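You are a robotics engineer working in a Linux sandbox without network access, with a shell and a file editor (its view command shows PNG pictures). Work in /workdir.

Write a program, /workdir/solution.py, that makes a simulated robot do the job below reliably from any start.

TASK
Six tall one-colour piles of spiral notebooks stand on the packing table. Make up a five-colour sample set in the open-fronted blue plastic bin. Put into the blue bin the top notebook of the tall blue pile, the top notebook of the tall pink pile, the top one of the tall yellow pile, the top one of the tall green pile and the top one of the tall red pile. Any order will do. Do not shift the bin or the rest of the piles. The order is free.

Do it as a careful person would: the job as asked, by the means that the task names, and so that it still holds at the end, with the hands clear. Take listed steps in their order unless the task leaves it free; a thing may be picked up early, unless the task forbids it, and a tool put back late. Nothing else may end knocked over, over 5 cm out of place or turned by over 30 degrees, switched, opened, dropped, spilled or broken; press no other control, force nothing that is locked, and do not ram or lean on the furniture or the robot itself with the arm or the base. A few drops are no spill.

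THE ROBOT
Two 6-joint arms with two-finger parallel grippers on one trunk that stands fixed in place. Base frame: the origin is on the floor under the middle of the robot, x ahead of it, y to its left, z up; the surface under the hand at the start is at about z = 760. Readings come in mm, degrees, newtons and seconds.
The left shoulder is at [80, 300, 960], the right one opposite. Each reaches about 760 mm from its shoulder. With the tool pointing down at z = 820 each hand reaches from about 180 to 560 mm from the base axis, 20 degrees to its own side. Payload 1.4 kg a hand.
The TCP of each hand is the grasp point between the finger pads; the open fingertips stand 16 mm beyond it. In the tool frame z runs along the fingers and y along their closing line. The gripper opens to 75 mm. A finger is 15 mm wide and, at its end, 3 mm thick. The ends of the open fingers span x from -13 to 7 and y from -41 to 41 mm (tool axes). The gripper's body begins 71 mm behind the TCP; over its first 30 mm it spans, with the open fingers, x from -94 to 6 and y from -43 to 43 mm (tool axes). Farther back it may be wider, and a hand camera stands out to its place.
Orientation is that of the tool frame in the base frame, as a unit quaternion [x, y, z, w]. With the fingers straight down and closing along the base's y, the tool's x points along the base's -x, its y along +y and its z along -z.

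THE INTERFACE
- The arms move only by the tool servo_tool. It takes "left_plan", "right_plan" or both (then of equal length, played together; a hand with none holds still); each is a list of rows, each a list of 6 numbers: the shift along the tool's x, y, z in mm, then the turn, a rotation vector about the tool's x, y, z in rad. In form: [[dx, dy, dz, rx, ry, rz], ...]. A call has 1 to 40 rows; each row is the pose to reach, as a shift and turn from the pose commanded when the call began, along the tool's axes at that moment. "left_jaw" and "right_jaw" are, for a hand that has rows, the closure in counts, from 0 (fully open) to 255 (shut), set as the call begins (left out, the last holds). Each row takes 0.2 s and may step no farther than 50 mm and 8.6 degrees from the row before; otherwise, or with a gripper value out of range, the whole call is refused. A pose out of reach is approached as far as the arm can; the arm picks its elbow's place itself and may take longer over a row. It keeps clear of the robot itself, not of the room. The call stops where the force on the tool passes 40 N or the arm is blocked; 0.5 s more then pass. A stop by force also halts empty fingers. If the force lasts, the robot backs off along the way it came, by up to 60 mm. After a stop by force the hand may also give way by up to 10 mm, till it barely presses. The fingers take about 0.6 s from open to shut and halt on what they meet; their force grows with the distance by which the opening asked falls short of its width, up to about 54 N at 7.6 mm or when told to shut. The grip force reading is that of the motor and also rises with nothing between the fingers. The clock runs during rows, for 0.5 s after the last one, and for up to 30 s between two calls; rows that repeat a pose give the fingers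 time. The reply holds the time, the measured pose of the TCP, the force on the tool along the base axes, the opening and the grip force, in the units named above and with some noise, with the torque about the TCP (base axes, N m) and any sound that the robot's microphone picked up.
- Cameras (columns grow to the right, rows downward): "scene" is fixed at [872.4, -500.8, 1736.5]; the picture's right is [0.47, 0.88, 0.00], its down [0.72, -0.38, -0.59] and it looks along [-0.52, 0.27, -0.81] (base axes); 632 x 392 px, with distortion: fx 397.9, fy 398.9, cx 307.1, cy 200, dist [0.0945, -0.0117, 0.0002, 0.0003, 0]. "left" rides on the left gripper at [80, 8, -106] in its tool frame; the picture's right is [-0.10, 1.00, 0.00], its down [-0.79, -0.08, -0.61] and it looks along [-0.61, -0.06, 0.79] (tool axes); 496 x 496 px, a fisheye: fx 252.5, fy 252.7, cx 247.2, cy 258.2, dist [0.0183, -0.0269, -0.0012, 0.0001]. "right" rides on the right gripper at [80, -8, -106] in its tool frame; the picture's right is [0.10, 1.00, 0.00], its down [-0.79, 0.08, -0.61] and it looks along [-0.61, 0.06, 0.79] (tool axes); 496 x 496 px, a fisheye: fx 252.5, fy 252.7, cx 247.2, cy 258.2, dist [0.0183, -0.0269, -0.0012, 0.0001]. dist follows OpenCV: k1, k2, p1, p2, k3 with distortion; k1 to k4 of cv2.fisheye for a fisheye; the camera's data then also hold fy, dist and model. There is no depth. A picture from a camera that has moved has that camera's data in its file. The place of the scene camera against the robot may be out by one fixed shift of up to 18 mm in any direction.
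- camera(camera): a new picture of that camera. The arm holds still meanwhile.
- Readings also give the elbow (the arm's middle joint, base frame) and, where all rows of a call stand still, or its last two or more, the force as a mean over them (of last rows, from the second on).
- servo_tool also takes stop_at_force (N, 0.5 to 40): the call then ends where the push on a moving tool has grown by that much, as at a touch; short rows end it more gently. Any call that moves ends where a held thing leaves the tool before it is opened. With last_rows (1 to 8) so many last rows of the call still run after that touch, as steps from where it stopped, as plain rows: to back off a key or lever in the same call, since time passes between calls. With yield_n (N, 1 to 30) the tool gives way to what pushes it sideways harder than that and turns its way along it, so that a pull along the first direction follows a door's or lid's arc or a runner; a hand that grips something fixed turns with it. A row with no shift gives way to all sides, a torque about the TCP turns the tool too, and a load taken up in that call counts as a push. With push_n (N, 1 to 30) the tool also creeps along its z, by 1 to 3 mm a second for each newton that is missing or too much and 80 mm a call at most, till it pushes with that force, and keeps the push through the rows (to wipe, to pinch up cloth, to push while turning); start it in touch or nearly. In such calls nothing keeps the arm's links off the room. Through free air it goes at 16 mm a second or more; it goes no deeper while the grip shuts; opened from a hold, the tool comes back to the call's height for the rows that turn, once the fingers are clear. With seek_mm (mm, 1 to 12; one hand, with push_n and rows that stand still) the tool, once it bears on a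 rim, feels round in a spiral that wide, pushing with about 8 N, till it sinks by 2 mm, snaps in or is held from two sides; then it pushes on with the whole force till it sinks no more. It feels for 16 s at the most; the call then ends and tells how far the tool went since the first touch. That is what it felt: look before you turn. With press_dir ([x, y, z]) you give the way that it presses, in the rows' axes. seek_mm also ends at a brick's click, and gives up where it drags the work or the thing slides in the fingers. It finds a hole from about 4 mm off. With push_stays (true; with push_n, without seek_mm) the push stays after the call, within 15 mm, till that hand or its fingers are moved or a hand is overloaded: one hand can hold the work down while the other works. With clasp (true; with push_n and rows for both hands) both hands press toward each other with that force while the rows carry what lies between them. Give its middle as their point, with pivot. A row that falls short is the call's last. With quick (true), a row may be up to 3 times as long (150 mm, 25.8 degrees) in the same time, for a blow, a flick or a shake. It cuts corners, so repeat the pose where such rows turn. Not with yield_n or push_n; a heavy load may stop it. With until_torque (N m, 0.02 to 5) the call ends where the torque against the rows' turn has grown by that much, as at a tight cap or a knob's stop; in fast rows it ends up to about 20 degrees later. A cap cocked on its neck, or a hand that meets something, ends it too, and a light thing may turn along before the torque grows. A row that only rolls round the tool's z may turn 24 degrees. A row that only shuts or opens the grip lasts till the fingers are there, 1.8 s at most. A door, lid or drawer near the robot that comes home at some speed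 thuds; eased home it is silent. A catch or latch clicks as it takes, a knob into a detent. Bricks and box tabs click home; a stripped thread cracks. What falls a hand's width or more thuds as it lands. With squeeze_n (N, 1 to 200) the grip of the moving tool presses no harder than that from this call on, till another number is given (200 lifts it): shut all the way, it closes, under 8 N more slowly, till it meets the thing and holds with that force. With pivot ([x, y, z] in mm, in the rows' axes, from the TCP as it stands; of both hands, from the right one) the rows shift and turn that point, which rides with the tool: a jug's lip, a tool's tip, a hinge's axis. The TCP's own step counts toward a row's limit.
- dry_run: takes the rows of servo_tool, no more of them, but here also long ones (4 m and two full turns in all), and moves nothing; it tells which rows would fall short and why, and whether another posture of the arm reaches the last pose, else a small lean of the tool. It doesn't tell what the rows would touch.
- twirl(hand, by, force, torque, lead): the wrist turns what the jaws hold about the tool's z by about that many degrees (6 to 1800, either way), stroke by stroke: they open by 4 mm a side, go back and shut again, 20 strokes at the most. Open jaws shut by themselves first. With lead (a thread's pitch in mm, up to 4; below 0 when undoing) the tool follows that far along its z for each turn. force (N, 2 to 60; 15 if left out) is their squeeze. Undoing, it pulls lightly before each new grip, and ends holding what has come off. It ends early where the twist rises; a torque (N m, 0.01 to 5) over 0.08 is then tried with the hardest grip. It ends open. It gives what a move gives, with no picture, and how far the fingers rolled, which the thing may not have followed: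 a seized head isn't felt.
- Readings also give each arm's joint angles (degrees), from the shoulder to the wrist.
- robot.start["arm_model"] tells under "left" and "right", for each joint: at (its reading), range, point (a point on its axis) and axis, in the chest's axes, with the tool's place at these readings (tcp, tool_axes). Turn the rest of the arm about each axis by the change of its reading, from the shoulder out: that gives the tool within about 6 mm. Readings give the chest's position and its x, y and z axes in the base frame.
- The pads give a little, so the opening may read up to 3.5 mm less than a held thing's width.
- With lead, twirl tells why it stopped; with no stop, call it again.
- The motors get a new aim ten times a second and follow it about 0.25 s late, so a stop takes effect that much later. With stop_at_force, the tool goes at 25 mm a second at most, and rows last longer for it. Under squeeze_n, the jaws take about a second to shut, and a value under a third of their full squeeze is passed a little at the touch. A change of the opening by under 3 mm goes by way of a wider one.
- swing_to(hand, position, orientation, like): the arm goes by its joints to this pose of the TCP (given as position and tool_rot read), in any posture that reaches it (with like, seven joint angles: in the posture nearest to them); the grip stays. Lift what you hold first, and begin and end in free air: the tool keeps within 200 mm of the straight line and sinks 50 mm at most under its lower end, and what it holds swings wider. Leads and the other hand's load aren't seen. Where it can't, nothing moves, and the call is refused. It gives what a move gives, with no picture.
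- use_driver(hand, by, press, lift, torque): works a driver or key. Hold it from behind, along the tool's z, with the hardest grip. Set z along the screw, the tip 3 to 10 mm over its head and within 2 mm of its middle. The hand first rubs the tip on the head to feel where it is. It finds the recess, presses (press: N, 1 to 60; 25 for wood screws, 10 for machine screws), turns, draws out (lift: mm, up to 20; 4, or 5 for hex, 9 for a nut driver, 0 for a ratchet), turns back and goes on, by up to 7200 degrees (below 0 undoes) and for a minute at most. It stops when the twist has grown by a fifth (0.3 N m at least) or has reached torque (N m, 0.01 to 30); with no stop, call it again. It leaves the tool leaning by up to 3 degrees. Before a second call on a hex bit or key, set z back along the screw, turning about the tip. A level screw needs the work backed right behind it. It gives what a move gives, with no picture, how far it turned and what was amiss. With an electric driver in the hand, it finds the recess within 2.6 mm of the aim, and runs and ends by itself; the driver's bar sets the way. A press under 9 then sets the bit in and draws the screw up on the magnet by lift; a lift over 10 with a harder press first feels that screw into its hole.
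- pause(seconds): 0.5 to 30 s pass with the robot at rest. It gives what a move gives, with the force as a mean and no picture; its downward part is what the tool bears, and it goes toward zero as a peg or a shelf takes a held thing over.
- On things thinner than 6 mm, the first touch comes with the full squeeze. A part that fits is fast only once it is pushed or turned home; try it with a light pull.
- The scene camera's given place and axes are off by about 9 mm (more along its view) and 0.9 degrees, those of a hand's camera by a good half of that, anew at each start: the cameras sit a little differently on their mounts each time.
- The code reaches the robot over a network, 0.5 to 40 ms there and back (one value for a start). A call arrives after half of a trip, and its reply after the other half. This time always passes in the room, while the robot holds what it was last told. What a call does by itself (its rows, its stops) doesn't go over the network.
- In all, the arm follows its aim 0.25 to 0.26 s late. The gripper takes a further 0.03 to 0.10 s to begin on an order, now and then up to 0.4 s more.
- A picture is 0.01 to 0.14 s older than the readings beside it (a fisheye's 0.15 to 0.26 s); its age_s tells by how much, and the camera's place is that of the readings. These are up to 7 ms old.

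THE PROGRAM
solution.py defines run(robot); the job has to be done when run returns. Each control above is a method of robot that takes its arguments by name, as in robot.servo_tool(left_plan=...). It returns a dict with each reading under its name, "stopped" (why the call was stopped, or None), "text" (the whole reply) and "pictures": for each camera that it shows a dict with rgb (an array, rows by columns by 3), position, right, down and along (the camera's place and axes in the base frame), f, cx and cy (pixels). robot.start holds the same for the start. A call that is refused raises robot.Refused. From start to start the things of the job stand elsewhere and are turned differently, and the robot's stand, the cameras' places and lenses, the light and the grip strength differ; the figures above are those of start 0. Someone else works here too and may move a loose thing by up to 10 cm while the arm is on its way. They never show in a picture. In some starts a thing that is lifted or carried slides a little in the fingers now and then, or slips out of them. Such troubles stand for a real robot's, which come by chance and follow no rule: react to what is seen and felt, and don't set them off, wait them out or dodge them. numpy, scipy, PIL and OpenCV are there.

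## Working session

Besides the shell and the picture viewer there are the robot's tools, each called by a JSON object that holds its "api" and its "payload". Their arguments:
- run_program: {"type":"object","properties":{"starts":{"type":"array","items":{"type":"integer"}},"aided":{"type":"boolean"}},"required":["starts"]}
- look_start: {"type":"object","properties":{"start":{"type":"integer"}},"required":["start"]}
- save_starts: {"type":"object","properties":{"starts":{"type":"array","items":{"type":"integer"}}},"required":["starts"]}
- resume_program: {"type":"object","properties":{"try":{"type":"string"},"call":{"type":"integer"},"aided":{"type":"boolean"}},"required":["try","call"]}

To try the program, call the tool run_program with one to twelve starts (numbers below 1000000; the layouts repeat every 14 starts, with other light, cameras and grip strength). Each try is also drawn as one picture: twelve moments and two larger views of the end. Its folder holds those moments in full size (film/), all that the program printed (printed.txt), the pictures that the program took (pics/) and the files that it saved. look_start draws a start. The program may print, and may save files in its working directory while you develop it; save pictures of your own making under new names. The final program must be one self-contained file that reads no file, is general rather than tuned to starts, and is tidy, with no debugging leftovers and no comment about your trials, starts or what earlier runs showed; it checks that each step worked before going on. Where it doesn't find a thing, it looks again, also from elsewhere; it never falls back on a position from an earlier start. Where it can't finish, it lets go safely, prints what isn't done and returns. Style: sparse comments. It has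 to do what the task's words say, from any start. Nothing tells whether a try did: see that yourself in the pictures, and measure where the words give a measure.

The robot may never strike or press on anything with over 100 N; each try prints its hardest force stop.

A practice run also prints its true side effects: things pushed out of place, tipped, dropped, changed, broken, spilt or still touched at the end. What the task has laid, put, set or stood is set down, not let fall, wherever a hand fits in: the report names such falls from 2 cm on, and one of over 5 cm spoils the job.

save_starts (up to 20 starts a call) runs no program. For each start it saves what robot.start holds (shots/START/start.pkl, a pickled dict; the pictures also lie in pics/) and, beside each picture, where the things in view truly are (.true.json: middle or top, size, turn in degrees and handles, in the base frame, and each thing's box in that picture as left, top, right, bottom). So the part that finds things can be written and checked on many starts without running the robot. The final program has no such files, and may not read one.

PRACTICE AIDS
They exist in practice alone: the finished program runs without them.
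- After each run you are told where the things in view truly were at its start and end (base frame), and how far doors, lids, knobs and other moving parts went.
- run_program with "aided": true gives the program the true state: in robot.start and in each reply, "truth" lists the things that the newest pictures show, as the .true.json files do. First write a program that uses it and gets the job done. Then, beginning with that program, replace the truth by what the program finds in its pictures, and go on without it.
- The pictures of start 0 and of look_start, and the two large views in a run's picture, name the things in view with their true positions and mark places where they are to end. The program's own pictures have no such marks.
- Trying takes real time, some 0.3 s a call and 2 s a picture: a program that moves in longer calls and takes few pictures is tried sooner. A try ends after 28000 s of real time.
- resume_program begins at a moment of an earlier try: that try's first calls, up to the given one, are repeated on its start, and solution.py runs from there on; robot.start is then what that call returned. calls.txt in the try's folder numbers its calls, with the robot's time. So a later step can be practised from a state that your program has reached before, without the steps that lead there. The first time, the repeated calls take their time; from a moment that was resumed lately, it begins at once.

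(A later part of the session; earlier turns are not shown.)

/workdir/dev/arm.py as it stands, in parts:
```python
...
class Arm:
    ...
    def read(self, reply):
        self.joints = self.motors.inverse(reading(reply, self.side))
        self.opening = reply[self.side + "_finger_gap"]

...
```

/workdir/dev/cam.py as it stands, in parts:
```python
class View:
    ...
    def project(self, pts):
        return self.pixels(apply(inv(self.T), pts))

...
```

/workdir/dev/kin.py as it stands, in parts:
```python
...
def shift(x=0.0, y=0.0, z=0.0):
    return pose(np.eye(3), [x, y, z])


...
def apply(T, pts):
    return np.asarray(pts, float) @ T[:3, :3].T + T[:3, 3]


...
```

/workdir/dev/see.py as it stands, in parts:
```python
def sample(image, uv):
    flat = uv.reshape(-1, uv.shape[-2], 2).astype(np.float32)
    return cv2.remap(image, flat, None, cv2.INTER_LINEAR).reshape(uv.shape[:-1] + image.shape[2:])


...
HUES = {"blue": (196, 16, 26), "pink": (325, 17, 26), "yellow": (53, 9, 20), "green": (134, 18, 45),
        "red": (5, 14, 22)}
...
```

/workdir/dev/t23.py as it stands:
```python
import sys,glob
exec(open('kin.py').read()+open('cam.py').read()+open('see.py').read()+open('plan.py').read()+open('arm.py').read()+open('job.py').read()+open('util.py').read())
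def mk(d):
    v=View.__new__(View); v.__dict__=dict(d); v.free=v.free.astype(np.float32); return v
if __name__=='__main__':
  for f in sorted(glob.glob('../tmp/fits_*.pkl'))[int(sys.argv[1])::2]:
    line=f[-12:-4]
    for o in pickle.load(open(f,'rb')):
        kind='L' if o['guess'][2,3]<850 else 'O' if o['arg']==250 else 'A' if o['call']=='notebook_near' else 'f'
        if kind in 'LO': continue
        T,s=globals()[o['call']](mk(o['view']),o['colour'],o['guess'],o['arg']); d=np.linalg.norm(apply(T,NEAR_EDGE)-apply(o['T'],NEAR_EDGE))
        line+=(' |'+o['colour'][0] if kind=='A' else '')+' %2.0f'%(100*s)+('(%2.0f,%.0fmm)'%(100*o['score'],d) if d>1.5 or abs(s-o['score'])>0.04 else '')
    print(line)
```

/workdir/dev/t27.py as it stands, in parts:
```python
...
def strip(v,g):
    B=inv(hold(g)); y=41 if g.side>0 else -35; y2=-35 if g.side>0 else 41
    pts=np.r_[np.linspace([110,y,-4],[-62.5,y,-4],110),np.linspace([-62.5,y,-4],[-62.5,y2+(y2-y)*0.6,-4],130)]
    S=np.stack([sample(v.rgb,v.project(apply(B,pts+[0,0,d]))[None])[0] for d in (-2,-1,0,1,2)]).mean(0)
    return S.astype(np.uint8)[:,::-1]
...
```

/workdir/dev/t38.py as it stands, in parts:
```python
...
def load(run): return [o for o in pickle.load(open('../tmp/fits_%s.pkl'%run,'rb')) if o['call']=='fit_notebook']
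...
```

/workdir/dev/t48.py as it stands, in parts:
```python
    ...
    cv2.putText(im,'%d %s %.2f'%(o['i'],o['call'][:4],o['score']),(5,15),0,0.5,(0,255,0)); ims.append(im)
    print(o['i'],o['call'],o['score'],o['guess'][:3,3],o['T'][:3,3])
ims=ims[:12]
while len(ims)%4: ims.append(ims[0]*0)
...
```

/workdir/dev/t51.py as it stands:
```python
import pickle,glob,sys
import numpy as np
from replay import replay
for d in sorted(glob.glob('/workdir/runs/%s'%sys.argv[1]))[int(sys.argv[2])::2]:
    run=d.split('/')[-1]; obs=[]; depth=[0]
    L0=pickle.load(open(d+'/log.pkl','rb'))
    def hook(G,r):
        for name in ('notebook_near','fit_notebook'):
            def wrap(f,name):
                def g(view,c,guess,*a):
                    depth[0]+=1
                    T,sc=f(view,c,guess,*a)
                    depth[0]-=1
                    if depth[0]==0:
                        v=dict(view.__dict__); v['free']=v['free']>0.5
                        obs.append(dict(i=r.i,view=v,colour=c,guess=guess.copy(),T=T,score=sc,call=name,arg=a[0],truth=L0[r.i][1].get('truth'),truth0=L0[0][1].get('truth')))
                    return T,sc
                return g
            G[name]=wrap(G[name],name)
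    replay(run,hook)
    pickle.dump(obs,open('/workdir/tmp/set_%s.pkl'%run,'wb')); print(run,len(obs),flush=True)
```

{"api": "run_program", "payload": {"starts": [119,122,133,136,139,140,141,142], "aided": true}}

```text
start 119: the program ran to its end; ended at 245 s after 153 calls; force stops 0; side effects: none; picture: runs/019_start119/film.png
truly, at the start (base frame, mm): spiral notebook middle [715.0, -25.0, 906.0], turned 90.0 degrees; parts bin middle [457.0, 362.0, 822.0], turned 100.0 degrees; spiral notebook middle [720.0, 78.0, 906.0], turned 90.0 degrees; spiral notebook middle [715.0, 192.0, 896.0], turned 90.0 degrees; spiral notebook middle [719.0, 422.0, 924.0], turned 90.0 degrees; spiral notebook middle [714.0, 312.0, 916.0], turned 90.0 degrees; far ear of the mailer box flap middle [572.0, -249.0, 826.0], turned to 0.0 degrees (shut 95.0, open 0.0); mailer box flap middle [681.0, -245.0, 826.0], turned to 0.1 degrees (shut 100.0, open 0.0); exercise book middle [688.0, -357.0, 832.0], turned -70.0 degrees; wrapped exercise book pack middle [696.0, -332.0, 854.0], turned -68.0 degrees; notebook cover middle [714.0, 317.0, 919.0], turned to -0.0 degrees (shut 0.0, open 185.0); mailer box lid middle [696.0, -401.0, 826.0], turned to -0.0 degrees (shut 0.0, open 170.0); mailer box middle [696.0, -398.0, 792.0], turned 95.0 degrees; notebook cover middle [715.0, 196.0, 900.0], turned to -0.0 degrees (shut 0.0, open 185.0); notebook cover middle [732.0, 323.0, 900.0], turned to -0.0 degrees (shut 0.0, open 185.0); spiral notebook middle [732.0, 328.0, 896.0], turned -90.0 degrees
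truly, at the end (base frame, mm): parts bin middle [457.0, 362.0, 822.0], turned 100.0 degrees; spiral notebook middle [498.0, 391.0, 811.0], turned 95.0 degrees; notebook cover middle [498.0, 397.0, 814.0], turned to -0.0 degrees (shut 0.0, open 185.0); notebook cover middle [499.0, 398.0, 803.0], turned to -0.0 degrees (shut 0.0, open 185.0); far ear of the mailer box flap middle [572.0, -249.0, 826.0], turned to 0.0 degrees (shut 95.0, open 0.0); exercise book middle [688.0, -357.0, 832.0], turned -70.0 degrees; notebook cover middle [744.0, 423.0, 918.0], turned to -0.0 degrees (shut 0.0, open 185.0); mailer box lid middle [696.0, -401.0, 826.0], turned to -0.0 degrees (shut 0.0, open 170.0); spiral notebook middle [743.0, 419.0, 913.0], turned 86.0 degrees; wrapped exercise book pack middle [696.0, -332.0, 854.0], turned -68.0 degrees; notebook cover middle [744.0, 431.0, 909.0], turned to -0.0 degrees (shut 0.0, open 185.0); spiral notebook middle [744.0, 436.0, 905.0], turned -94.0 degrees; stiff spiral notebook middle [743.0, 419.0, 896.0], turned 88.0 degrees; stiff spiral notebook middle [746.0, 435.0, 888.0], turned -94.0 degrees; spiral notebook middle [732.0, 328.0, 896.0], turned -90.0 degrees; notebook cover middle [732.0, 324.0, 900.0], turned to -0.0 degrees (shut 0.0, open 185.0)
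truly, parts that move: far ear of the mailer box flap turns from 95 (shut) to 0 (open) degrees: 0 at the start, 0 to 0 on the way, 0 at the end; mailer box flap turns from 100 (shut) to 0 (open) degrees: 0.1 at the start, 0.1 to 0.1 on the way, 0.1 at the end; notebook cover turns from 0 (shut) to 185 (open) degrees: -0 at the start, -0 to -0 on the way, -0 at the end; mailer box lid turns from 0 (shut) to 170 (open) degrees: -0 at the start, -0 to -0 on the way, -0 at the end; notebook cover turns from 0 (shut) to 185 (open) degrees: -0 at the start, -0 to -0 on the way, -0 at the end; notebook cover turns from 0 (shut) to 185 (open) degrees: -0 at the start, -0 to -0 on the way, -0 at the end; notebook cover turns from 0 (shut) to 185 (open) degrees: -0 at the start, -0 to -0 on the way, -0 at the end; notebook cover turns from 0 (shut) to 185 (open) degrees: -0 at the start, -0 to -0 on the way, -0 at the end
All five notebooks lie in the bin.

start 122: the program ran to its end; ended at 259 s after 150 calls; force stops 0; side effects: none; picture: runs/019_start122/film.png
truly, at the start (base frame, mm): spiral notebook middle [417.0, -523.0, 906.0], turned 45.0 degrees; parts bin middle [344.0, -140.0, 822.0], turned 109.0 degrees; spiral notebook middle [494.0, -454.0, 906.0], turned 45.0 degrees; spiral notebook middle [570.0, -370.0, 896.0], turned 45.0 degrees; spiral notebook middle [736.0, -210.0, 924.0], turned 45.0 degrees; spiral notebook middle [654.0, -284.0, 916.0], turned 45.0 degrees; far ear of the mailer box flap middle [158.0, -581.0, 826.0], turned to 0.0 degrees (shut 95.0, open 0.0); mailer box flap middle [238.0, -655.0, 826.0], turned to 0.1 degrees (shut 100.0, open 0.0); wrapped exercise book pack middle [187.0, -727.0, 854.0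], turned -113.0 degrees; exercise book middle [163.0, -739.0, 832.0], turned -115.0 degrees; mailer box lid middle [138.0, -776.0, 826.0], turned to -0.0 degrees (shut 0.0, open 170.0); mailer box middle [140.0, -774.0, 792.0], turned 50.0 degrees; notebook cover middle [420.0, -520.0, 910.0], turned to -0.0 degrees (shut 0.0, open 185.0); spiral notebook middle [432.0, -547.0, 895.0], turned 55.0 degrees; stiff spiral notebook middle [435.0, -545.0, 878.0], turned 55.0 degrees; notebook cover middle [434.0, -543.0, 900.0], turned to -0.0 degrees (shut 0.0, open 185.0)
truly, at the end (base frame, mm): spiral notebook middle [382.0, -110.0, 769.0], turned 107.0 degrees; parts bin middle [344.0, -140.0, 822.0], turned 109.0 degrees; spiral notebook middle [392.0, -135.0, 780.0], turned 114.0 degrees; spiral notebook middle [384.0, -126.0, 789.0], turned 113.0 degrees; spiral notebook middle [387.0, -117.0, 810.0], turned 108.0 degrees; spiral notebook middle [386.0, -128.0, 800.0], turned 119.0 degrees; notebook cover middle [434.0, -543.0, 900.0], turned to -0.0 degrees (shut 0.0, open 185.0); spiral notebook middle [431.0, -547.0, 896.0], turned 55.0 degrees; notebook cover middle [441.0, -537.0, 891.0], turned to -0.0 degrees (shut 0.0, open 185.0); spiral notebook middle [443.0, -533.0, 887.0], turned -123.0 degrees; stiff spiral notebook middle [434.0, -545.0, 878.0], turned 55.0 degrees; stiff spiral notebook middle [446.0, -532.0, 870.0], turned -124.0 degrees; stiff spiral notebook middle [438.0, -545.0, 861.0], turned 55.0 degrees; spiral notebook middle [513.0, -469.0, 896.0], turned 50.0 degrees; notebook cover middle [516.0, -465.0, 900.0], turned to -0.0 degrees (shut 0.0, open 185.0); stiff spiral notebook middle [449.0, -532.0, 852.0], turned -125.0 degrees
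truly, parts that move: far ear of the mailer box flap turns from 95 (shut) to 0 (open) degrees: 0 at the start, 0 to 0 on the way, 0 at the end; mailer box flap turns from 100 (shut) to 0 (open) degrees: 0.1 at the start, 0.1 to 0.1 on the way, 0.1 at the end; mailer box lid turns from 0 (shut) to 170 (open) degrees: -0 at the start, -0 to -0 on the way, -0 at the end; notebook cover turns from 0 (shut) to 185 (open) degrees: -0 at the start, -0 to -0 on the way, -0 at the end; notebook cover turns from 0 (shut) to 185 (open) degrees: -0 at the start, -0 to -0 on the way, -0 at the end; notebook cover turns from 0 (shut) to 185 (open) degrees: -0 at the start, -0 to -0 on the way, -0 at the end; notebook cover turns from 0 (shut) to 185 (open) degrees: -0 at the start, -0 to -0 on the way, -0 at the end; notebook cover turns from 0 (shut) to 185 (open) degrees: -0 at the start, -0 to -0 on the way, -0 at the end
All five notebooks lie in the bin.

start 133: the program ran to its end; ended at 257 s after 152 calls; force stops 0; side effects: none; picture: runs/019_start133/film.png
truly, at the start (base frame, mm): spiral notebook middle [715.0, -25.0, 906.0], turned 90.0 degrees; parts bin middle [457.0, 362.0, 822.0], turned 100.0 degrees; spiral notebook middle [720.0, 78.0, 906.0], turned 90.0 degrees; spiral notebook middle [715.0, 192.0, 896.0], turned 90.0 degrees; spiral notebook middle [719.0, 422.0, 924.0], turned 90.0 degrees; spiral notebook middle [714.0, 312.0, 916.0], turned 90.0 degrees; far ear of the mailer box flap middle [572.0, -249.0, 826.0], turned to 0.0 degrees (shut 95.0, open 0.0); mailer box flap middle [681.0, -245.0, 826.0], turned to 0.1 degrees (shut 100.0, open 0.0); exercise book middle [688.0, -357.0, 832.0], turned -70.0 degrees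; wrapped exercise book pack middle [696.0, -332.0, 854.0], turned -68.0 degrees; notebook cover middle [714.0, 317.0, 919.0], turned to -0.0 degrees (shut 0.0, open 185.0); mailer box lid middle [696.0, -401.0, 826.0], turned to -0.0 degrees (shut 0.0, open 170.0); mailer box middle [696.0, -398.0, 792.0], turned 95.0 degrees; notebook cover middle [715.0, 196.0, 900.0], turned to -0.0 degrees (shut 0.0, open 185.0); notebook cover middle [732.0, 323.0, 900.0], turned to -0.0 degrees (shut 0.0, open 185.0); spiral notebook middle [732.0, 328.0, 896.0], turned -90.0 degrees
truly, at the end (base frame, mm): parts bin middle [457.0, 362.0, 822.0], turned 100.0 degrees; spiral notebook middle [510.0, 333.0, 794.0], turned 100.0 degrees; notebook cover middle [499.0, 398.0, 803.0], turned to -0.0 degrees (shut 0.0, open 185.0); notebook cover middle [498.0, 403.0, 793.0], turned to -0.0 degrees (shut 0.0, open 185.0); notebook cover middle [510.0, 334.0, 800.0], turned to -0.0 degrees (shut 0.0, open 185.0); far ear of the mailer box flap middle [572.0, -249.0, 826.0], turned to 0.0 degrees (shut 95.0, open 0.0); exercise book middle [688.0, -357.0, 832.0], turned -70.0 degrees; notebook cover middle [744.0, 423.0, 918.0], turned to -0.0 degrees (shut 0.0, open 185.0); mailer box lid middle [696.0, -401.0, 826.0], turned to -0.0 degrees (shut 0.0, open 170.0); spiral notebook middle [743.0, 418.0, 913.0], turned 86.0 degrees; wrapped exercise book pack middle [696.0, -332.0, 854.0], turned -68.0 degrees; notebook cover middle [744.0, 430.0, 909.0], turned to -0.0 degrees (shut 0.0, open 185.0); spiral notebook middle [744.0, 435.0, 905.0], turned -94.0 degrees; stiff spiral notebook middle [743.0, 419.0, 896.0], turned 88.0 degrees; stiff spiral notebook middle [746.0, 435.0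, 888.0], turned -94.0 degrees; spiral notebook middle [732.0, 329.0, 896.0], turned -90.0 degrees
truly, parts that move: far ear of the mailer box flap turns from 95 (shut) to 0 (open) degrees: 0 at the start, 0 to 0 on the way, 0 at the end; mailer box flap turns from 100 (shut) to 0 (open) degrees: 0.1 at the start, 0.1 to 0.1 on the way, 0.1 at the end; notebook cover turns from 0 (shut) to 185 (open) degrees: -0 at the start, -0 to -0 on the way, -0 at the end; mailer box lid turns from 0 (shut) to 170 (open) degrees: -0 at the start, -0 to -0 on the way, -0 at the end; notebook cover turns from 0 (shut) to 185 (open) degrees: -0 at the start, -0 to -0 on the way, -0 at the end; notebook cover turns from 0 (shut) to 185 (open) degrees: -0 at the start, -0 to -0 on the way, -0 at the end; notebook cover turns from 0 (shut) to 185 (open) degrees: -0 at the start, -0 to -0 on the way, -0 at the end; notebook cover turns from 0 (shut) to 185 (open) degrees: -0 at the start, -0 to -0 on the way, -0 at the end
pink: lost sight of the notebook
All five notebooks lie in the bin.

start 136: the program ran to its end; ended at 238 s after 144 calls; force stops 0; side effects: none; picture: runs/019_start136/film.png
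truly, at the start (base frame, mm): spiral notebook middle [417.0, -523.0, 906.0], turned 45.0 degrees; parts bin middle [344.0, -140.0, 822.0], turned 109.0 degrees; spiral notebook middle [494.0, -454.0, 906.0], turned 45.0 degrees; spiral notebook middle [570.0, -370.0, 896.0], turned 45.0 degrees; spiral notebook middle [736.0, -210.0, 924.0], turned 45.0 degrees; spiral notebook middle [654.0, -284.0, 916.0], turned 45.0 degrees; far ear of the mailer box flap middle [158.0, -581.0, 826.0], turned to 0.0 degrees (shut 95.0, open 0.0); mailer box flap middle [238.0, -655.0, 826.0], turned to 0.1 degrees (shut 100.0, open 0.0); wrapped exercise book pack middle [187.0, -727.0, 854.0], turned -113.0 degrees; exercise book middle [163.0, -739.0, 832.0], turned -115.0 degrees; mailer box lid middle [138.0, -776.0, 826.0], turned to -0.0 degrees (shut 0.0, open 170.0); near ear of the mailer box flap middle [325.0, -719.0, 826.0], turned to 0.0 degrees (shut 95.0, open 0.0); mailer box middle [140.0, -774.0, 792.0], turned 50.0 degrees; notebook cover middle [420.0, -520.0, 910.0], turned to -0.0 degrees (shut 0.0, open 185.0); spiral notebook middle [432.0, -547.0, 895.0], turned 55.0 degrees; notebook cover middle [434.0, -543.0, 900.0], turned to -0.0 degrees (shut 0.0, open 185.0)
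truly, at the end (base frame, mm): spiral notebook middle [392.0, -143.0, 769.0], turned 113.0 degrees; parts bin middle [344.0, -140.0, 822.0], turned 109.0 degrees; spiral notebook middle [392.0, -142.0, 790.0], turned 118.0 degrees; spiral notebook middle [386.0, -123.0, 809.0], turned 112.0 degrees; spiral notebook middle [373.0, -118.0, 796.0], turned 124.0 degrees; notebook cover middle [434.0, -543.0, 900.0], turned to -0.0 degrees (shut 0.0, open 185.0); spiral notebook middle [431.0, -547.0, 896.0], turned 55.0 degrees; notebook cover middle [441.0, -537.0, 891.0], turned to -0.0 degrees (shut 0.0, open 185.0); spiral notebook middle [443.0, -533.0, 887.0], turned -123.0 degrees; stiff spiral notebook middle [434.0, -545.0, 878.0], turned 55.0 degrees; stiff spiral notebook middle [446.0, -532.0, 870.0], turned -124.0 degrees; spiral notebook middle [513.0, -469.0, 896.0], turned 50.0 degrees; stiff spiral notebook middle [438.0, -545.0, 861.0], turned 55.0 degrees; notebook cover middle [516.0, -465.0, 900.0], turned to -0.0 degrees (shut 0.0, open 185.0); stiff spiral notebook middle [449.0, -532.0, 852.0], turned -125.0 degrees; notebook cover middle [518.0, -459.0, 891.0], turned to -0.0 degrees (shut 0.0, open 185.0)
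truly, parts that move: far ear of the mailer box flap turns from 95 (shut) to 0 (open) degrees: 0 at the start, 0 to 0 on the way, 0 at the end; mailer box flap turns from 100 (shut) to 0 (open) degrees: 0.1 at the start, 0.1 to 0.1 on the way, 0.1 at the end; mailer box lid turns from 0 (shut) to 170 (open) degrees: -0 at the start, -0 to -0 on the way, -0 at the end; near ear of the mailer box flap turns from 95 (shut) to 0 (open) degrees: 0 at the start, 0 to 0 on the way, 0 at the end; notebook cover turns from 0 (shut) to 185 (open) degrees: -0 at the start, -0 to -0 on the way, -0 at the end; notebook cover turns from 0 (shut) to 185 (open) degrees: -0 at the start, -0 to -0 on the way, -0 at the end; notebook cover turns from 0 (shut) to 185 (open) degrees: -0 at the start, -0 to -0 on the way, -0 at the end; notebook cover turns from 0 (shut) to 185 (open) degrees: -0 at the start, -0 to -0 on the way, -0 at the end
All five notebooks lie in the bin.

start 139: the program ran to its end; ended at 228 s after 153 calls; force stops 0; side effects: none; picture: runs/019_start139/film.png
truly, at the start (base frame, mm): spiral notebook middle [488.0, -594.0, 906.0], turned 45.0 degrees; parts bin middle [530.0, -47.0, 822.0], turned -133.0 degrees; spiral notebook middle [564.0, -525.0, 906.0], turned 45.0 degrees; spiral notebook middle [641.0, -441.0, 896.0], turned 45.0 degrees; spiral notebook middle [806.0, -281.0, 924.0], turned 45.0 degrees; spiral notebook middle [725.0, -355.0, 916.0], turned 45.0 degrees; far ear of the mailer box flap middle [228.0, -652.0, 826.0], turned to 0.0 degrees (shut 95.0, open 0.0); mailer box flap middle [309.0, -725.0, 826.0], turned to 0.1 degrees (shut 100.0, open 0.0); wrapped exercise book pack middle [257.0, -798.0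, 854.0], turned -113.0 degrees; exercise book middle [234.0, -810.0, 832.0], turned -115.0 degrees; mailer box lid middle [209.0, -847.0, 826.0], turned to -0.0 degrees (shut 0.0, open 170.0); mailer box middle [211.0, -844.0, 792.0], turned 50.0 degrees; near ear of the mailer box flap middle [396.0, -790.0, 826.0], turned to 0.0 degrees (shut 95.0, open 0.0); notebook cover middle [491.0, -591.0, 910.0], turned to -0.0 degrees (shut 0.0, open 185.0); spiral notebook middle [502.0, -618.0, 895.0], turned 55.0 degrees; stiff spiral notebook middle [505.0, -616.0, 878.0], turned 55.0 degrees
truly, at the end (base frame, mm): parts bin middle [530.0, -47.0, 822.0], turned -133.0 degrees; spiral notebook middle [558.0, -85.0, 789.0], turned 49.0 degrees; spiral notebook middle [583.0, -56.0, 804.0], turned 47.0 degrees; spiral notebook middle [556.0, -83.0, 800.0], turned 53.0 degrees; notebook cover middle [505.0, -614.0, 900.0], turned to -0.0 degrees (shut 0.0, open 185.0); spiral notebook middle [502.0, -618.0, 896.0], turned 55.0 degrees; notebook cover middle [511.0, -608.0, 891.0], turned to -0.0 degrees (shut 0.0, open 185.0); spiral notebook middle [514.0, -604.0, 887.0], turned -123.0 degrees; stiff spiral notebook middle [505.0, -616.0, 878.0], turned 55.0 degrees; stiff spiral notebook middle [516.0, -603.0, 870.0], turned -124.0 degrees; stiff spiral notebook middle [508.0, -616.0, 861.0], turned 55.0 degrees; spiral notebook middle [583.0, -539.0, 896.0], turned 50.0 degrees; notebook cover middle [587.0, -536.0, 900.0], turned to -0.0 degrees (shut 0.0, open 185.0); stiff spiral notebook middle [519.0, -603.0, 852.0], turned -125.0 degrees; notebook cover middle [589.0, -529.0, 891.0], turned to -0.0 degrees (shut 0.0, open 185.0); spiral notebook middle [592.0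, -526.0, 888.0], turned -130.0 degrees
truly, parts that move: far ear of the mailer box flap turns from 95 (shut) to 0 (open) degrees: 0 at the start, 0 to 0 on the way, 0 at the end; mailer box flap turns from 100 (shut) to 0 (open) degrees: 0.1 at the start, 0.1 to 0.1 on the way, 0.1 at the end; mailer box lid turns from 0 (shut) to 170 (open) degrees: -0 at the start, -0 to -0 on the way, -0 at the end; near ear of the mailer box flap turns from 95 (shut) to 0 (open) degrees: 0 at the start, 0 to 0 on the way, 0 at the end; notebook cover turns from 0 (shut) to 185 (open) degrees: -0 at the start, -0 to -0 on the way, -0 at the end; notebook cover turns from 0 (shut) to 185 (open) degrees: -0 at the start, -0 to -0 on the way, -0 at the end; notebook cover turns from 0 (shut) to 185 (open) degrees: -0 at the start, -0 to -0 on the way, -0 at the end; notebook cover turns from 0 (shut) to 185 (open) degrees: -0 at the start, -0 to -0 on the way, -0 at the end
All five notebooks lie in the bin.

start 140: the program ran to its end; ended at 285 s after 169 calls; force stops 0; side effects: none; picture: runs/019_start140/film.png
truly, at the start (base frame, mm): spiral notebook middle [417.0, -523.0, 906.0], turned 45.0 degrees; parts bin middle [425.0, 8.0, 822.0], turned -159.0 degrees; spiral notebook middle [494.0, -454.0, 906.0], turned 45.0 degrees; spiral notebook middle [570.0, -370.0, 896.0], turned 45.0 degrees; spiral notebook middle [736.0, -210.0, 924.0], turned 45.0 degrees; spiral notebook middle [654.0, -284.0, 916.0], turned 45.0 degrees; far ear of the mailer box flap middle [158.0, -581.0, 826.0], turned to 0.0 degrees (shut 95.0, open 0.0); mailer box flap middle [238.0, -655.0, 826.0], turned to 0.1 degrees (shut 100.0, open 0.0); wrapped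 exercise book pack middle [187.0, -727.0, 854.0], turned -113.0 degrees; exercise book middle [163.0, -739.0, 832.0], turned -115.0 degrees; notebook cover middle [420.0, -520.0, 910.0], turned to -0.0 degrees (shut 0.0, open 185.0); near ear of the mailer box flap middle [325.0, -719.0, 826.0], turned to 0.0 degrees (shut 95.0, open 0.0); mailer box lid middle [138.0, -776.0, 826.0], turned to -0.0 degrees (shut 0.0, open 170.0); spiral notebook middle [432.0, -547.0, 895.0], turned 55.0 degrees; notebook cover middle [434.0, -543.0, 900.0], turned to -0.0 degrees (shut 0.0, open 185.0); stiff spiral notebook middle [438.0, -545.0, 861.0], turned 55.0 degrees
truly, at the end (base frame, mm): spiral notebook middle [409.0, 50.0, 769.0], turned -161.0 degrees; parts bin middle [425.0, 8.0, 822.0], turned -159.0 degrees; spiral notebook middle [407.0, 45.0, 780.0], turned -175.0 degrees; spiral notebook middle [394.0, 37.0, 789.0], turned 14.0 degrees; spiral notebook middle [407.0, 52.0, 810.0], turned 18.0 degrees; spiral notebook middle [403.0, 41.0, 800.0], turned 4.0 degrees; notebook cover middle [434.0, -543.0, 900.0], turned to -0.0 degrees (shut 0.0, open 185.0); spiral notebook middle [431.0, -547.0, 896.0], turned 55.0 degrees; notebook cover middle [441.0, -537.0, 891.0], turned to -0.0 degrees (shut 0.0, open 185.0); spiral notebook middle [443.0, -533.0, 887.0], turned -123.0 degrees; stiff spiral notebook middle [434.0, -545.0, 878.0], turned 55.0 degrees; stiff spiral notebook middle [446.0, -532.0, 870.0], turned -124.0 degrees; spiral notebook middle [513.0, -469.0, 896.0], turned 50.0 degrees; notebook cover middle [516.0, -465.0, 900.0], turned to -0.0 degrees (shut 0.0, open 185.0); stiff spiral notebook middle [438.0, -545.0, 861.0], turned 55.0 degrees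; notebook cover middle [518.0, -459.0, 891.0], turned to -0.0 degrees (shut 0.0, open 185.0)
truly, parts that move: far ear of the mailer box flap turns from 95 (shut) to 0 (open) degrees: 0 at the start, 0 to 0 on the way, 0 at the end; mailer box flap turns from 100 (shut) to 0 (open) degrees: 0.1 at the start, 0.1 to 0.1 on the way, 0.1 at the end; notebook cover turns from 0 (shut) to 185 (open) degrees: -0 at the start, -0 to -0 on the way, -0 at the end; near ear of the mailer box flap turns from 95 (shut) to 0 (open) degrees: 0 at the start, 0 to 0 on the way, 0 at the end; mailer box lid turns from 0 (shut) to 170 (open) degrees: -0 at the start, -0 to -0 on the way, -0 at the end; notebook cover turns from 0 (shut) to 185 (open) degrees: -0 at the start, -0 to -0 on the way, -0 at the end; notebook cover turns from 0 (shut) to 185 (open) degrees: -0 at the start, -0 to -0 on the way, -0 at the end; notebook cover turns from 0 (shut) to 185 (open) degrees: -0 at the start, -0 to -0 on the way, -0 at the end
red: the right arm stopped in row 8 (right hand): the held thing left the tool; the commanded pose is now the measured one
All five notebooks lie in the bin.

start 141: the program ran to its end; ended at 253 s after 146 calls; force stops 0; side effects: none; picture: runs/019_start141/film.png
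truly, at the start (base frame, mm): spiral notebook middle [715.0, -175.0, 906.0], turned 90.0 degrees; parts bin middle [321.0, -118.0, 822.0], turned 180.0 degrees; spiral notebook middle [720.0, -72.0, 906.0], turned 90.0 degrees; spiral notebook middle [715.0, 42.0, 896.0], turned 90.0 degrees; spiral notebook middle [719.0, 272.0, 924.0], turned 90.0 degrees; spiral notebook middle [714.0, 162.0, 916.0], turned 90.0 degrees; far ear of the mailer box flap middle [572.0, -399.0, 826.0], turned to 0.0 degrees (shut 95.0, open 0.0); mailer box flap middle [681.0, -395.0, 826.0], turned to 0.1 degrees (shut 100.0, open 0.0); notebook cover middle [719.0, 276.0, 928.0], turned to -0.0 degrees (shut 0.0, open 185.0); notebook cover middle [714.0, 167.0, 919.0], turned to -0.0 degrees (shut 0.0, open 185.0); notebook cover middle [715.0, -170.0, 910.0], turned to -0.0 degrees (shut 0.0, open 185.0); stiff spiral notebook middle [744.0, 286.0, 870.0], turned -92.0 degrees; stiff spiral notebook middle [743.0, 270.0, 896.0], turned 88.0 degrees; spiral notebook middle [744.0, 286.0, 905.0], turned -94.0 degrees; notebook cover middle [744.0, 281.0, 909.0], turned to -0.0 degrees (shut 0.0, open 185.0); stiff spiral notebook middle [744.0, 286.0, 852.0], turned -92.0 degrees
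truly, at the end (base frame, mm): parts bin middle [321.0, -118.0, 822.0], turned 179.0 degrees; spiral notebook middle [303.0, -72.0, 780.0], turned 177.0 degrees; spiral notebook middle [294.0, -72.0, 789.0], turned 178.0 degrees; spiral notebook middle [318.0, -170.0, 801.0], turned 0.0 degrees; spiral notebook middle [315.0, -164.0, 792.0], turned 10.0 degrees; far ear of the mailer box flap middle [572.0, -399.0, 826.0], turned to 0.0 degrees (shut 95.0, open 0.0); notebook cover middle [323.0, -172.0, 804.0], turned to -0.0 degrees (shut 0.0, open 185.0); notebook cover middle [320.0, -165.0, 796.0], turned to -0.0 degrees (shut 0.0, open 185.0); wrapped exercise book pack middle [696.0, -482.0, 854.0], turned -68.0 degrees; exercise book middle [688.0, -507.0, 832.0], turned -70.0 degrees; mailer box flap middle [681.0, -395.0, 826.0], turned to 0.1 degrees (shut 100.0, open 0.0); ream of copy paper middle [699.0, 567.0, 842.0], turned 93.0 degrees; copy paper box middle [699.0, 567.0, 844.0], turned 93.0 degrees; mailer box lid middle [696.0, -551.0, 826.0], turned to -0.0 degrees (shut 0.0, open 170.0); binding coil middle [742.0, 507.0, 874.0], turned 94.0 degrees; notebook cover middle [771.0, 403.0, 944.0], turned to -0.0 degrees (shut 0.0, open 185.0)
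truly, parts that move: far ear of the mailer box flap turns from 95 (shut) to 0 (open) degrees: 0 at the start, 0 to 0 on the way, 0 at the end; mailer box flap turns from 100 (shut) to 0 (open) degrees: 0.1 at the start, 0.1 to 0.1 on the way, 0.1 at the end; notebook cover turns from 0 (shut) to 185 (open) degrees: -0 at the start, -0 to -0 on the way, -0 at the end; notebook cover turns from 0 (shut) to 185 (open) degrees: -0 at the start, -0 to -0 on the way, -0 at the end; notebook cover turns from 0 (shut) to 185 (open) degrees: -0 at the start, -0 to -0 on the way, -0 at the end; notebook cover turns from 0 (shut) to 185 (open) degrees: -0 at the start, -0 to -0 on the way, -0 at the end; notebook cover turns from 0 (shut) to 185 (open) degrees: -0 at the start, -0 to -0 on the way, -0 at the end; notebook cover turns from 0 (shut) to 185 (open) degrees: -0 at the start, -0 to -0 on the way, -0 at the end
All five notebooks lie in the bin.

start 142: the program ran to its end; ended at 246 s after 151 calls; force stops 0; side effects: none; picture: runs/019_start142/film.png
truly, at the start (base frame, mm): spiral notebook middle [417.0, -594.0, 906.0], turned 45.0 degrees; parts bin middle [492.0, -18.0, 822.0], turned -145.0 degrees; spiral notebook middle [494.0, -525.0, 906.0], turned 45.0 degrees; spiral notebook middle [570.0, -441.0, 896.0], turned 45.0 degrees; spiral notebook middle [736.0, -281.0, 924.0], turned 45.0 degrees; spiral notebook middle [654.0, -355.0, 916.0], turned 45.0 degrees; far ear of the mailer box flap middle [158.0, -652.0, 826.0], turned to 0.0 degrees (shut 95.0, open 0.0); mailer box flap middle [238.0, -725.0, 826.0], turned to 0.1 degrees (shut 100.0, open 0.0); wrapped exercise book pack middle [187.0, -798.0, 854.0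], turned -113.0 degrees; exercise book middle [163.0, -810.0, 832.0], turned -115.0 degrees; mailer box lid middle [138.0, -847.0, 826.0], turned to -0.0 degrees (shut 0.0, open 170.0); mailer box middle [140.0, -844.0, 792.0], turned 50.0 degrees; notebook cover middle [420.0, -591.0, 910.0], turned to -0.0 degrees (shut 0.0, open 185.0); spiral notebook middle [432.0, -618.0, 895.0], turned 55.0 degrees; stiff spiral notebook middle [435.0, -616.0, 878.0], turned 55.0 degrees; notebook cover middle [434.0, -614.0, 900.0], turned to -0.0 degrees (shut 0.0, open 185.0)
truly, at the end (base frame, mm): parts bin middle [492.0, -18.0, 822.0], turned -145.0 degrees; spiral notebook middle [540.0, -47.0, 805.0], turned 36.0 degrees; spiral notebook middle [529.0, -50.0, 797.0], turned 43.0 degrees; notebook cover middle [434.0, -614.0, 900.0], turned to -0.0 degrees (shut 0.0, open 185.0); notebook cover middle [441.0, -608.0, 891.0], turned to -0.0 degrees (shut 0.0, open 185.0); spiral notebook middle [431.0, -618.0, 896.0], turned 55.0 degrees; spiral notebook middle [443.0, -604.0, 887.0], turned -123.0 degrees; notebook cover middle [516.0, -536.0, 900.0], turned to -0.0 degrees (shut 0.0, open 185.0); spiral notebook middle [513.0, -540.0, 896.0], turned 50.0 degrees; stiff spiral notebook middle [435.0, -616.0, 878.0], turned 55.0 degrees; notebook cover middle [518.0, -529.0, 891.0], turned to -0.0 degrees (shut 0.0, open 185.0); stiff spiral notebook middle [446.0, -603.0, 870.0], turned -124.0 degrees; spiral notebook middle [521.0, -526.0, 888.0], turned -130.0 degrees; stiff spiral notebook middle [514.0, -539.0, 878.0], turned 51.0 degrees; stiff spiral notebook middle [438.0, -616.0, 861.0], turned 55.0 degrees; stiff spiral notebook middle [449.0, -603.0,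 852.0], turned -125.0 degrees
truly, parts that move: far ear of the mailer box flap turns from 95 (shut) to 0 (open) degrees: 0 at the start, 0 to 0 on the way, 0 at the end; mailer box flap turns from 100 (shut) to 0 (open) degrees: 0.1 at the start, 0.1 to 0.1 on the way, 0.1 at the end; mailer box lid turns from 0 (shut) to 170 (open) degrees: -0 at the start, -0 to -0 on the way, -0 at the end; notebook cover turns from 0 (shut) to 185 (open) degrees: -0 at the start, -0 to -0 on the way, -0 at the end; notebook cover turns from 0 (shut) to 185 (open) degrees: -0 at the start, -0 to -0 on the way, -0 at the end; notebook cover turns from 0 (shut) to 185 (open) degrees: -0 at the start, -0 to -0 on the way, -0 at the end; notebook cover turns from 0 (shut) to 185 (open) degrees: -0 at the start, -0 to -0 on the way, -0 at the end; notebook cover turns from 0 (shut) to 185 (open) degrees: -0 at the start, -0 to -0 on the way, -0 at the end
All five notebooks lie in the bin.
```

```bash
cd /workdir; grep -E "WEAK|SETBACK|!!|again|anywhere|find_" runs/019_*/notes.txt | cut -c6-170; python3 - <<'E'
import glob,re,numpy as np
s=[];a=[];u=[]
for f in glob.glob('runs/019_*/notes.txt'):
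    for l in open(f):
        if l.startswith('sight'): s.append(float(l.split()[1]))
        if l.startswith('above'): a.append(float(l.split(')')[1].split()[0]))
        if l.startswith('  true away'): u.append([float(x) for x in l.split('[')[-1].strip().strip(']').split()])
print(np.percentile(s,[0,5,50]),np.percentile(a,[0,5,50]),np.percentile(u,[5,50,95],axis=0))
E
grep -B7 -A8 "lost sight" runs/019_start133/notes.txt | cut -c1-150; cd dev; python3 t48.py 019_start133 pink | tail -12
```

```text
019_start119/notes.txt:find_bin 0.20
019_start119/notes.txt:find_bin 0.87
019_start122/notes.txt:find_bin 0.55
019_start122/notes.txt:find_bin 0.00
019_start122/notes.txt:find_bin 0.97
019_start133/notes.txt:WEAK 0.00 [-2.1  4.2  3.5  0.2 -0.3  0.2]
019_start133/notes.txt:SETBACK pink lost sight of the notebook
019_start139/notes.txt:find_bin 0.20
019_start139/notes.txt:find_bin 0.85
019_start140/notes.txt:!! STOP 236.30 stopped in row 8 (right hand): the held thing left the tool; the commanded pose is now the measured one
019_start140/notes.txt:SETBACK red the right arm stopped in row 8 (right hand): the held thing left the tool; the commanded pose is now the measured one
019_start140/notes.txt:again -10.26 -1.95
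019_start142/notes.txt:WEAK 0.73 [-0.2  0.2 -0.  -0.3  0.1 -0.3]
[0.39 0.79 0.83] [0.68  0.752 0.82 ] [[-37.26   -6.865 -68.86 ]
 [ -8.45    1.     67.65 ]
 [ 24.88  304.9    84.3  ]]
   bias [-0.9  0.3  1.4  1.5  1.7  0.2] [ 0.   0.   0.1  0.   0.  -0. ]
area 80.64
choose left (1, 25, 0) 3.40
above pink left (1, 25, 0) 0.82 [ 3.3 -3.8 -2.2 -2.6 -0.7 -1.9]
   bias [-0.8  0.2  1.5  1.6  1.8  0.5] [ 3.3 -2.1 -2.2 -2.3 -0.6 -1.9] [702.5  53.9 909.8]
WEAK 0.00 [-2.1  4.2  3.5  0.2 -0.3  0.2]
sight 0.39 [-19.7  22.1  10.7  -3.5   2.6  -6.3]
SETBACK pink lost sight of the notebook
choose left (1, 25, 0) 3.40
above yellow left (1, 25, 0) 0.81 [ -2.9  -6.8 -10.8   1.   -2.1  -1.3]
   bias [-0.7  0.1  1.5  1.5  1.8  0.4] [ -2.8  -5.5 -10.3   0.9  -2.1  -1.2] [702.2 173.4 901.7]
sight 0.82 [-4.9 -1.5  1.5 -0.4  0.7 -1.2]
before [-2.1  0.1  1.1  0.6  0.  -0.2]
sight 0.80 [ 1.1 -0.2 -0.4 -0.2  0.2 -0.2]
edge [-0.4  2.  -0.5 -0.5 -0.1 -0. ]
sight 0.78 [-1.   1.8 -0.6  0.4  0.1  1.1]
end TypeError("hook.<locals>.wrap.<locals>.g() got an unexpected keyword argument 'scales'")Traceback (most recent call last):
  File "/workdir/dev/t48.py", line 32, in <module>
    cv2.imwrite('../tmp/a.png',np.vstack([np.hstack(ims[i:i+4]) for i in range(0,len(ims),4)]))
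                               ~~~~~~~~~^^^^^^^^^^^^^^^^^^^^^^^^^^^^^^^^^^^^^^^^^^^^^^^^^^^^^^
    return _nx.concatenate(arrs, 0, dtype=dtype, casting=casting)
           ~~~~~~~~~~~~~~~^^^^^^^^^^^^^^^^^^^^^^^^^^^^^^^^^^^^^^^
ValueError: need at least one array to concatenate
```

View /workdir/tmp/a.png

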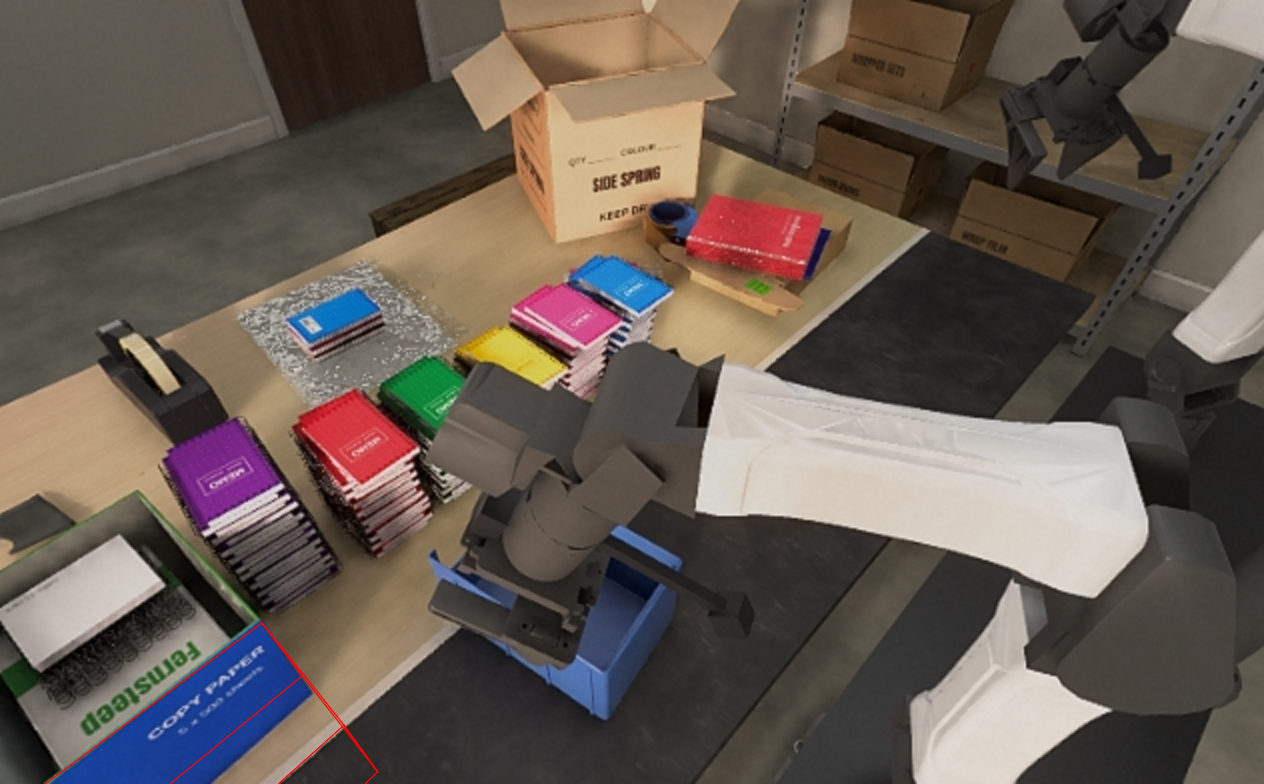

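```bash
cd /workdir/dev; sed -i 's/def g(view,c,guess,\*a):/def g(view,c,guess,*a,**k):/; s/f(view,c,guess,\*a)$/f(view,c,guess,*a,**k)/' t48.py t51.py; sed -i "s/ims=ims\[:12\]/ims=ims[:4]/; s/    print(o\['i'\],o\['call'\]/    print(sample(v.rgb,v.project(apply(o['guess'],[[[25,10,0],[-40,10,0]]]))),o['i'],o['call']/" t48.py; python3 t48.py 019_start133 pink | tail -12
```

```text
[[[255 157 243]
  [255  99 196]]] 40 fit_notebook 0.0 [702.5  53.9 909.8] [700.5  58.3 913.1]
[[[255 157 243]
  [255  99 196]]] 40 notebook_near 0.3916064613317164 [702.5  53.9 909.8] [683.4  77.  919.4]
[[[255 152 236]
  [255 112 207]]] 124 notebook_near 0.8349239835858633 [702.5  53.9 909.8] [700.   58.  911.8]
[[[255 183 248]
  [255 130 215]]] 126 fit_notebook 0.8484895848691737 [700.2  57.9 911.5] [699.   62.6 912.3]
[[[255 186 253]
  [255  94 183]]] 130 fit_notebook 0.8275751432749276 [699.   62.6 912.3] [699.5  63.1 913.4]
[[[255 160 224]
  [249  69 150]]] 132 fit_notebook 0.8116587362242162 [699.5  63.1 913.4] [700.2  63.8 912.1]
```

View /workdir/tmp/a.png

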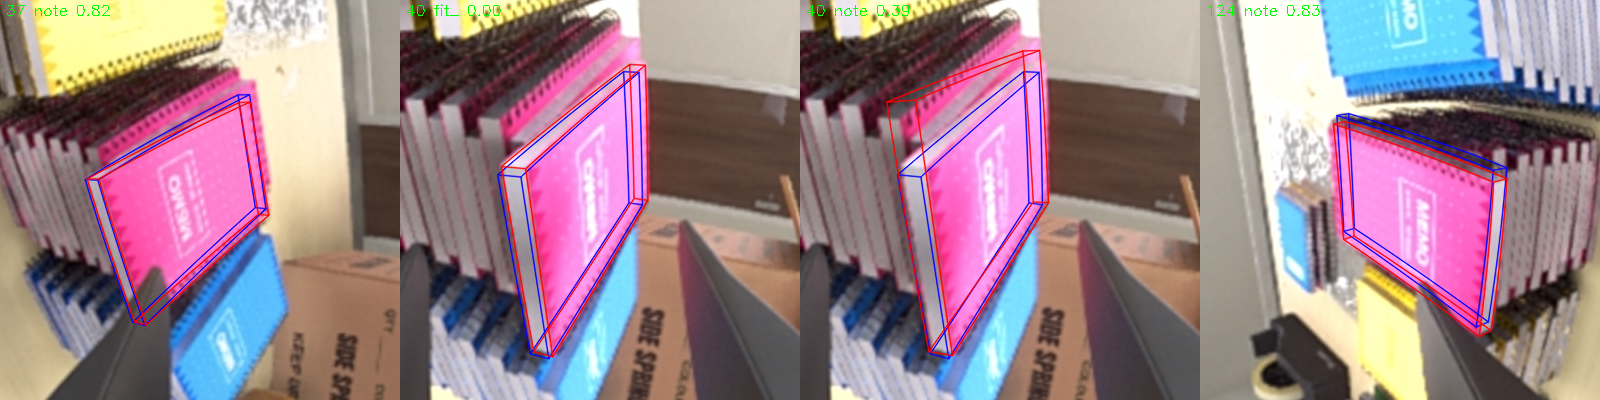

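```bash
cd /workdir/dev; (python3 t51.py '019_*' 0 > ../tmp/o0.txt 2>&1 & python3 t51.py '019_*' 1 > ../tmp/o1.txt 2>&1; wait); cat > t62.py <<'E'
__name__='x'; exec(open('t23.py').read())
np.set_printoptions(precision=0)
R=[dict(o,T=o['ref'],score=o['rs']) for k in (0,1) for o in pickle.load(open('../tmp/ref%s.pkl'%k,'rb'))]
for f in glob.glob('../tmp/set_019*'): R+=pickle.load(open(f,'rb'))
C=list(HUES)
g=np.mgrid[-59:60:2.0,-24:38:2.0,0:1].reshape(3,-1).T
for q in (10,20,35):
  H={c:[] for c in C+['purple']}
  for o in R:
    if o['score']<0.65: continue
    v=mk(o['view'])
    for c,T in [(o['colour'],o['T'])]+([('purple',o['T']@shift(53,127,17))] if o['colour']=='red' and o['call']=='notebook_near' else []):
        gg=g if c!='purple' else g*0.6
        uv=v.project(apply(T,gg))[None]; f=sample(v.free,uv)[0]>0.9
        if f.sum()<300: continue
        p=sample(v.rgb,uv)[0][f].astype(float); p=p[p.sum(1)<=np.percentile(p.sum(1),q)]
        r,G,b=np.median(p,0); H[c].append((np.degrees(np.arctan2(0.866*(G-b),r-(G+b)/2))-20)%360+20)
  print(q,*['%s %s'%(c,np.percentile(H[c],[0,5,50,95,100])) for c in H],sep='\n   ')
E
python3 t62.py
```

```text
10
   blue [201. 204. 209. 214. 215.]
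   pink [323. 328. 334. 339. 342.]
   yellow [46. 48. 50. 56. 58.]
   green [130. 134. 140. 144. 146.]
   red [354. 355. 356. 358. 362.]
   purple [276. 278. 288. 294. 302.]
20
   blue [197. 202. 208. 213. 214.]
   pink [321. 326. 333. 338. 342.]
   yellow [47. 49. 51. 58. 60.]
   green [131. 134. 140. 144. 146.]
   red [354. 355. 357. 358. 360.]
   purple [276. 278. 288. 294. 302.]
35
   blue [194. 201. 207. 212. 213.]
   pink [318. 324. 333. 338. 341.]
   yellow [48. 49. 52. 60. 61.]
   green [130. 134. 139. 144. 145.]
   red [354. 355. 357. 359. 360.]
   purple [275. 278. 288. 294. 302.]
```

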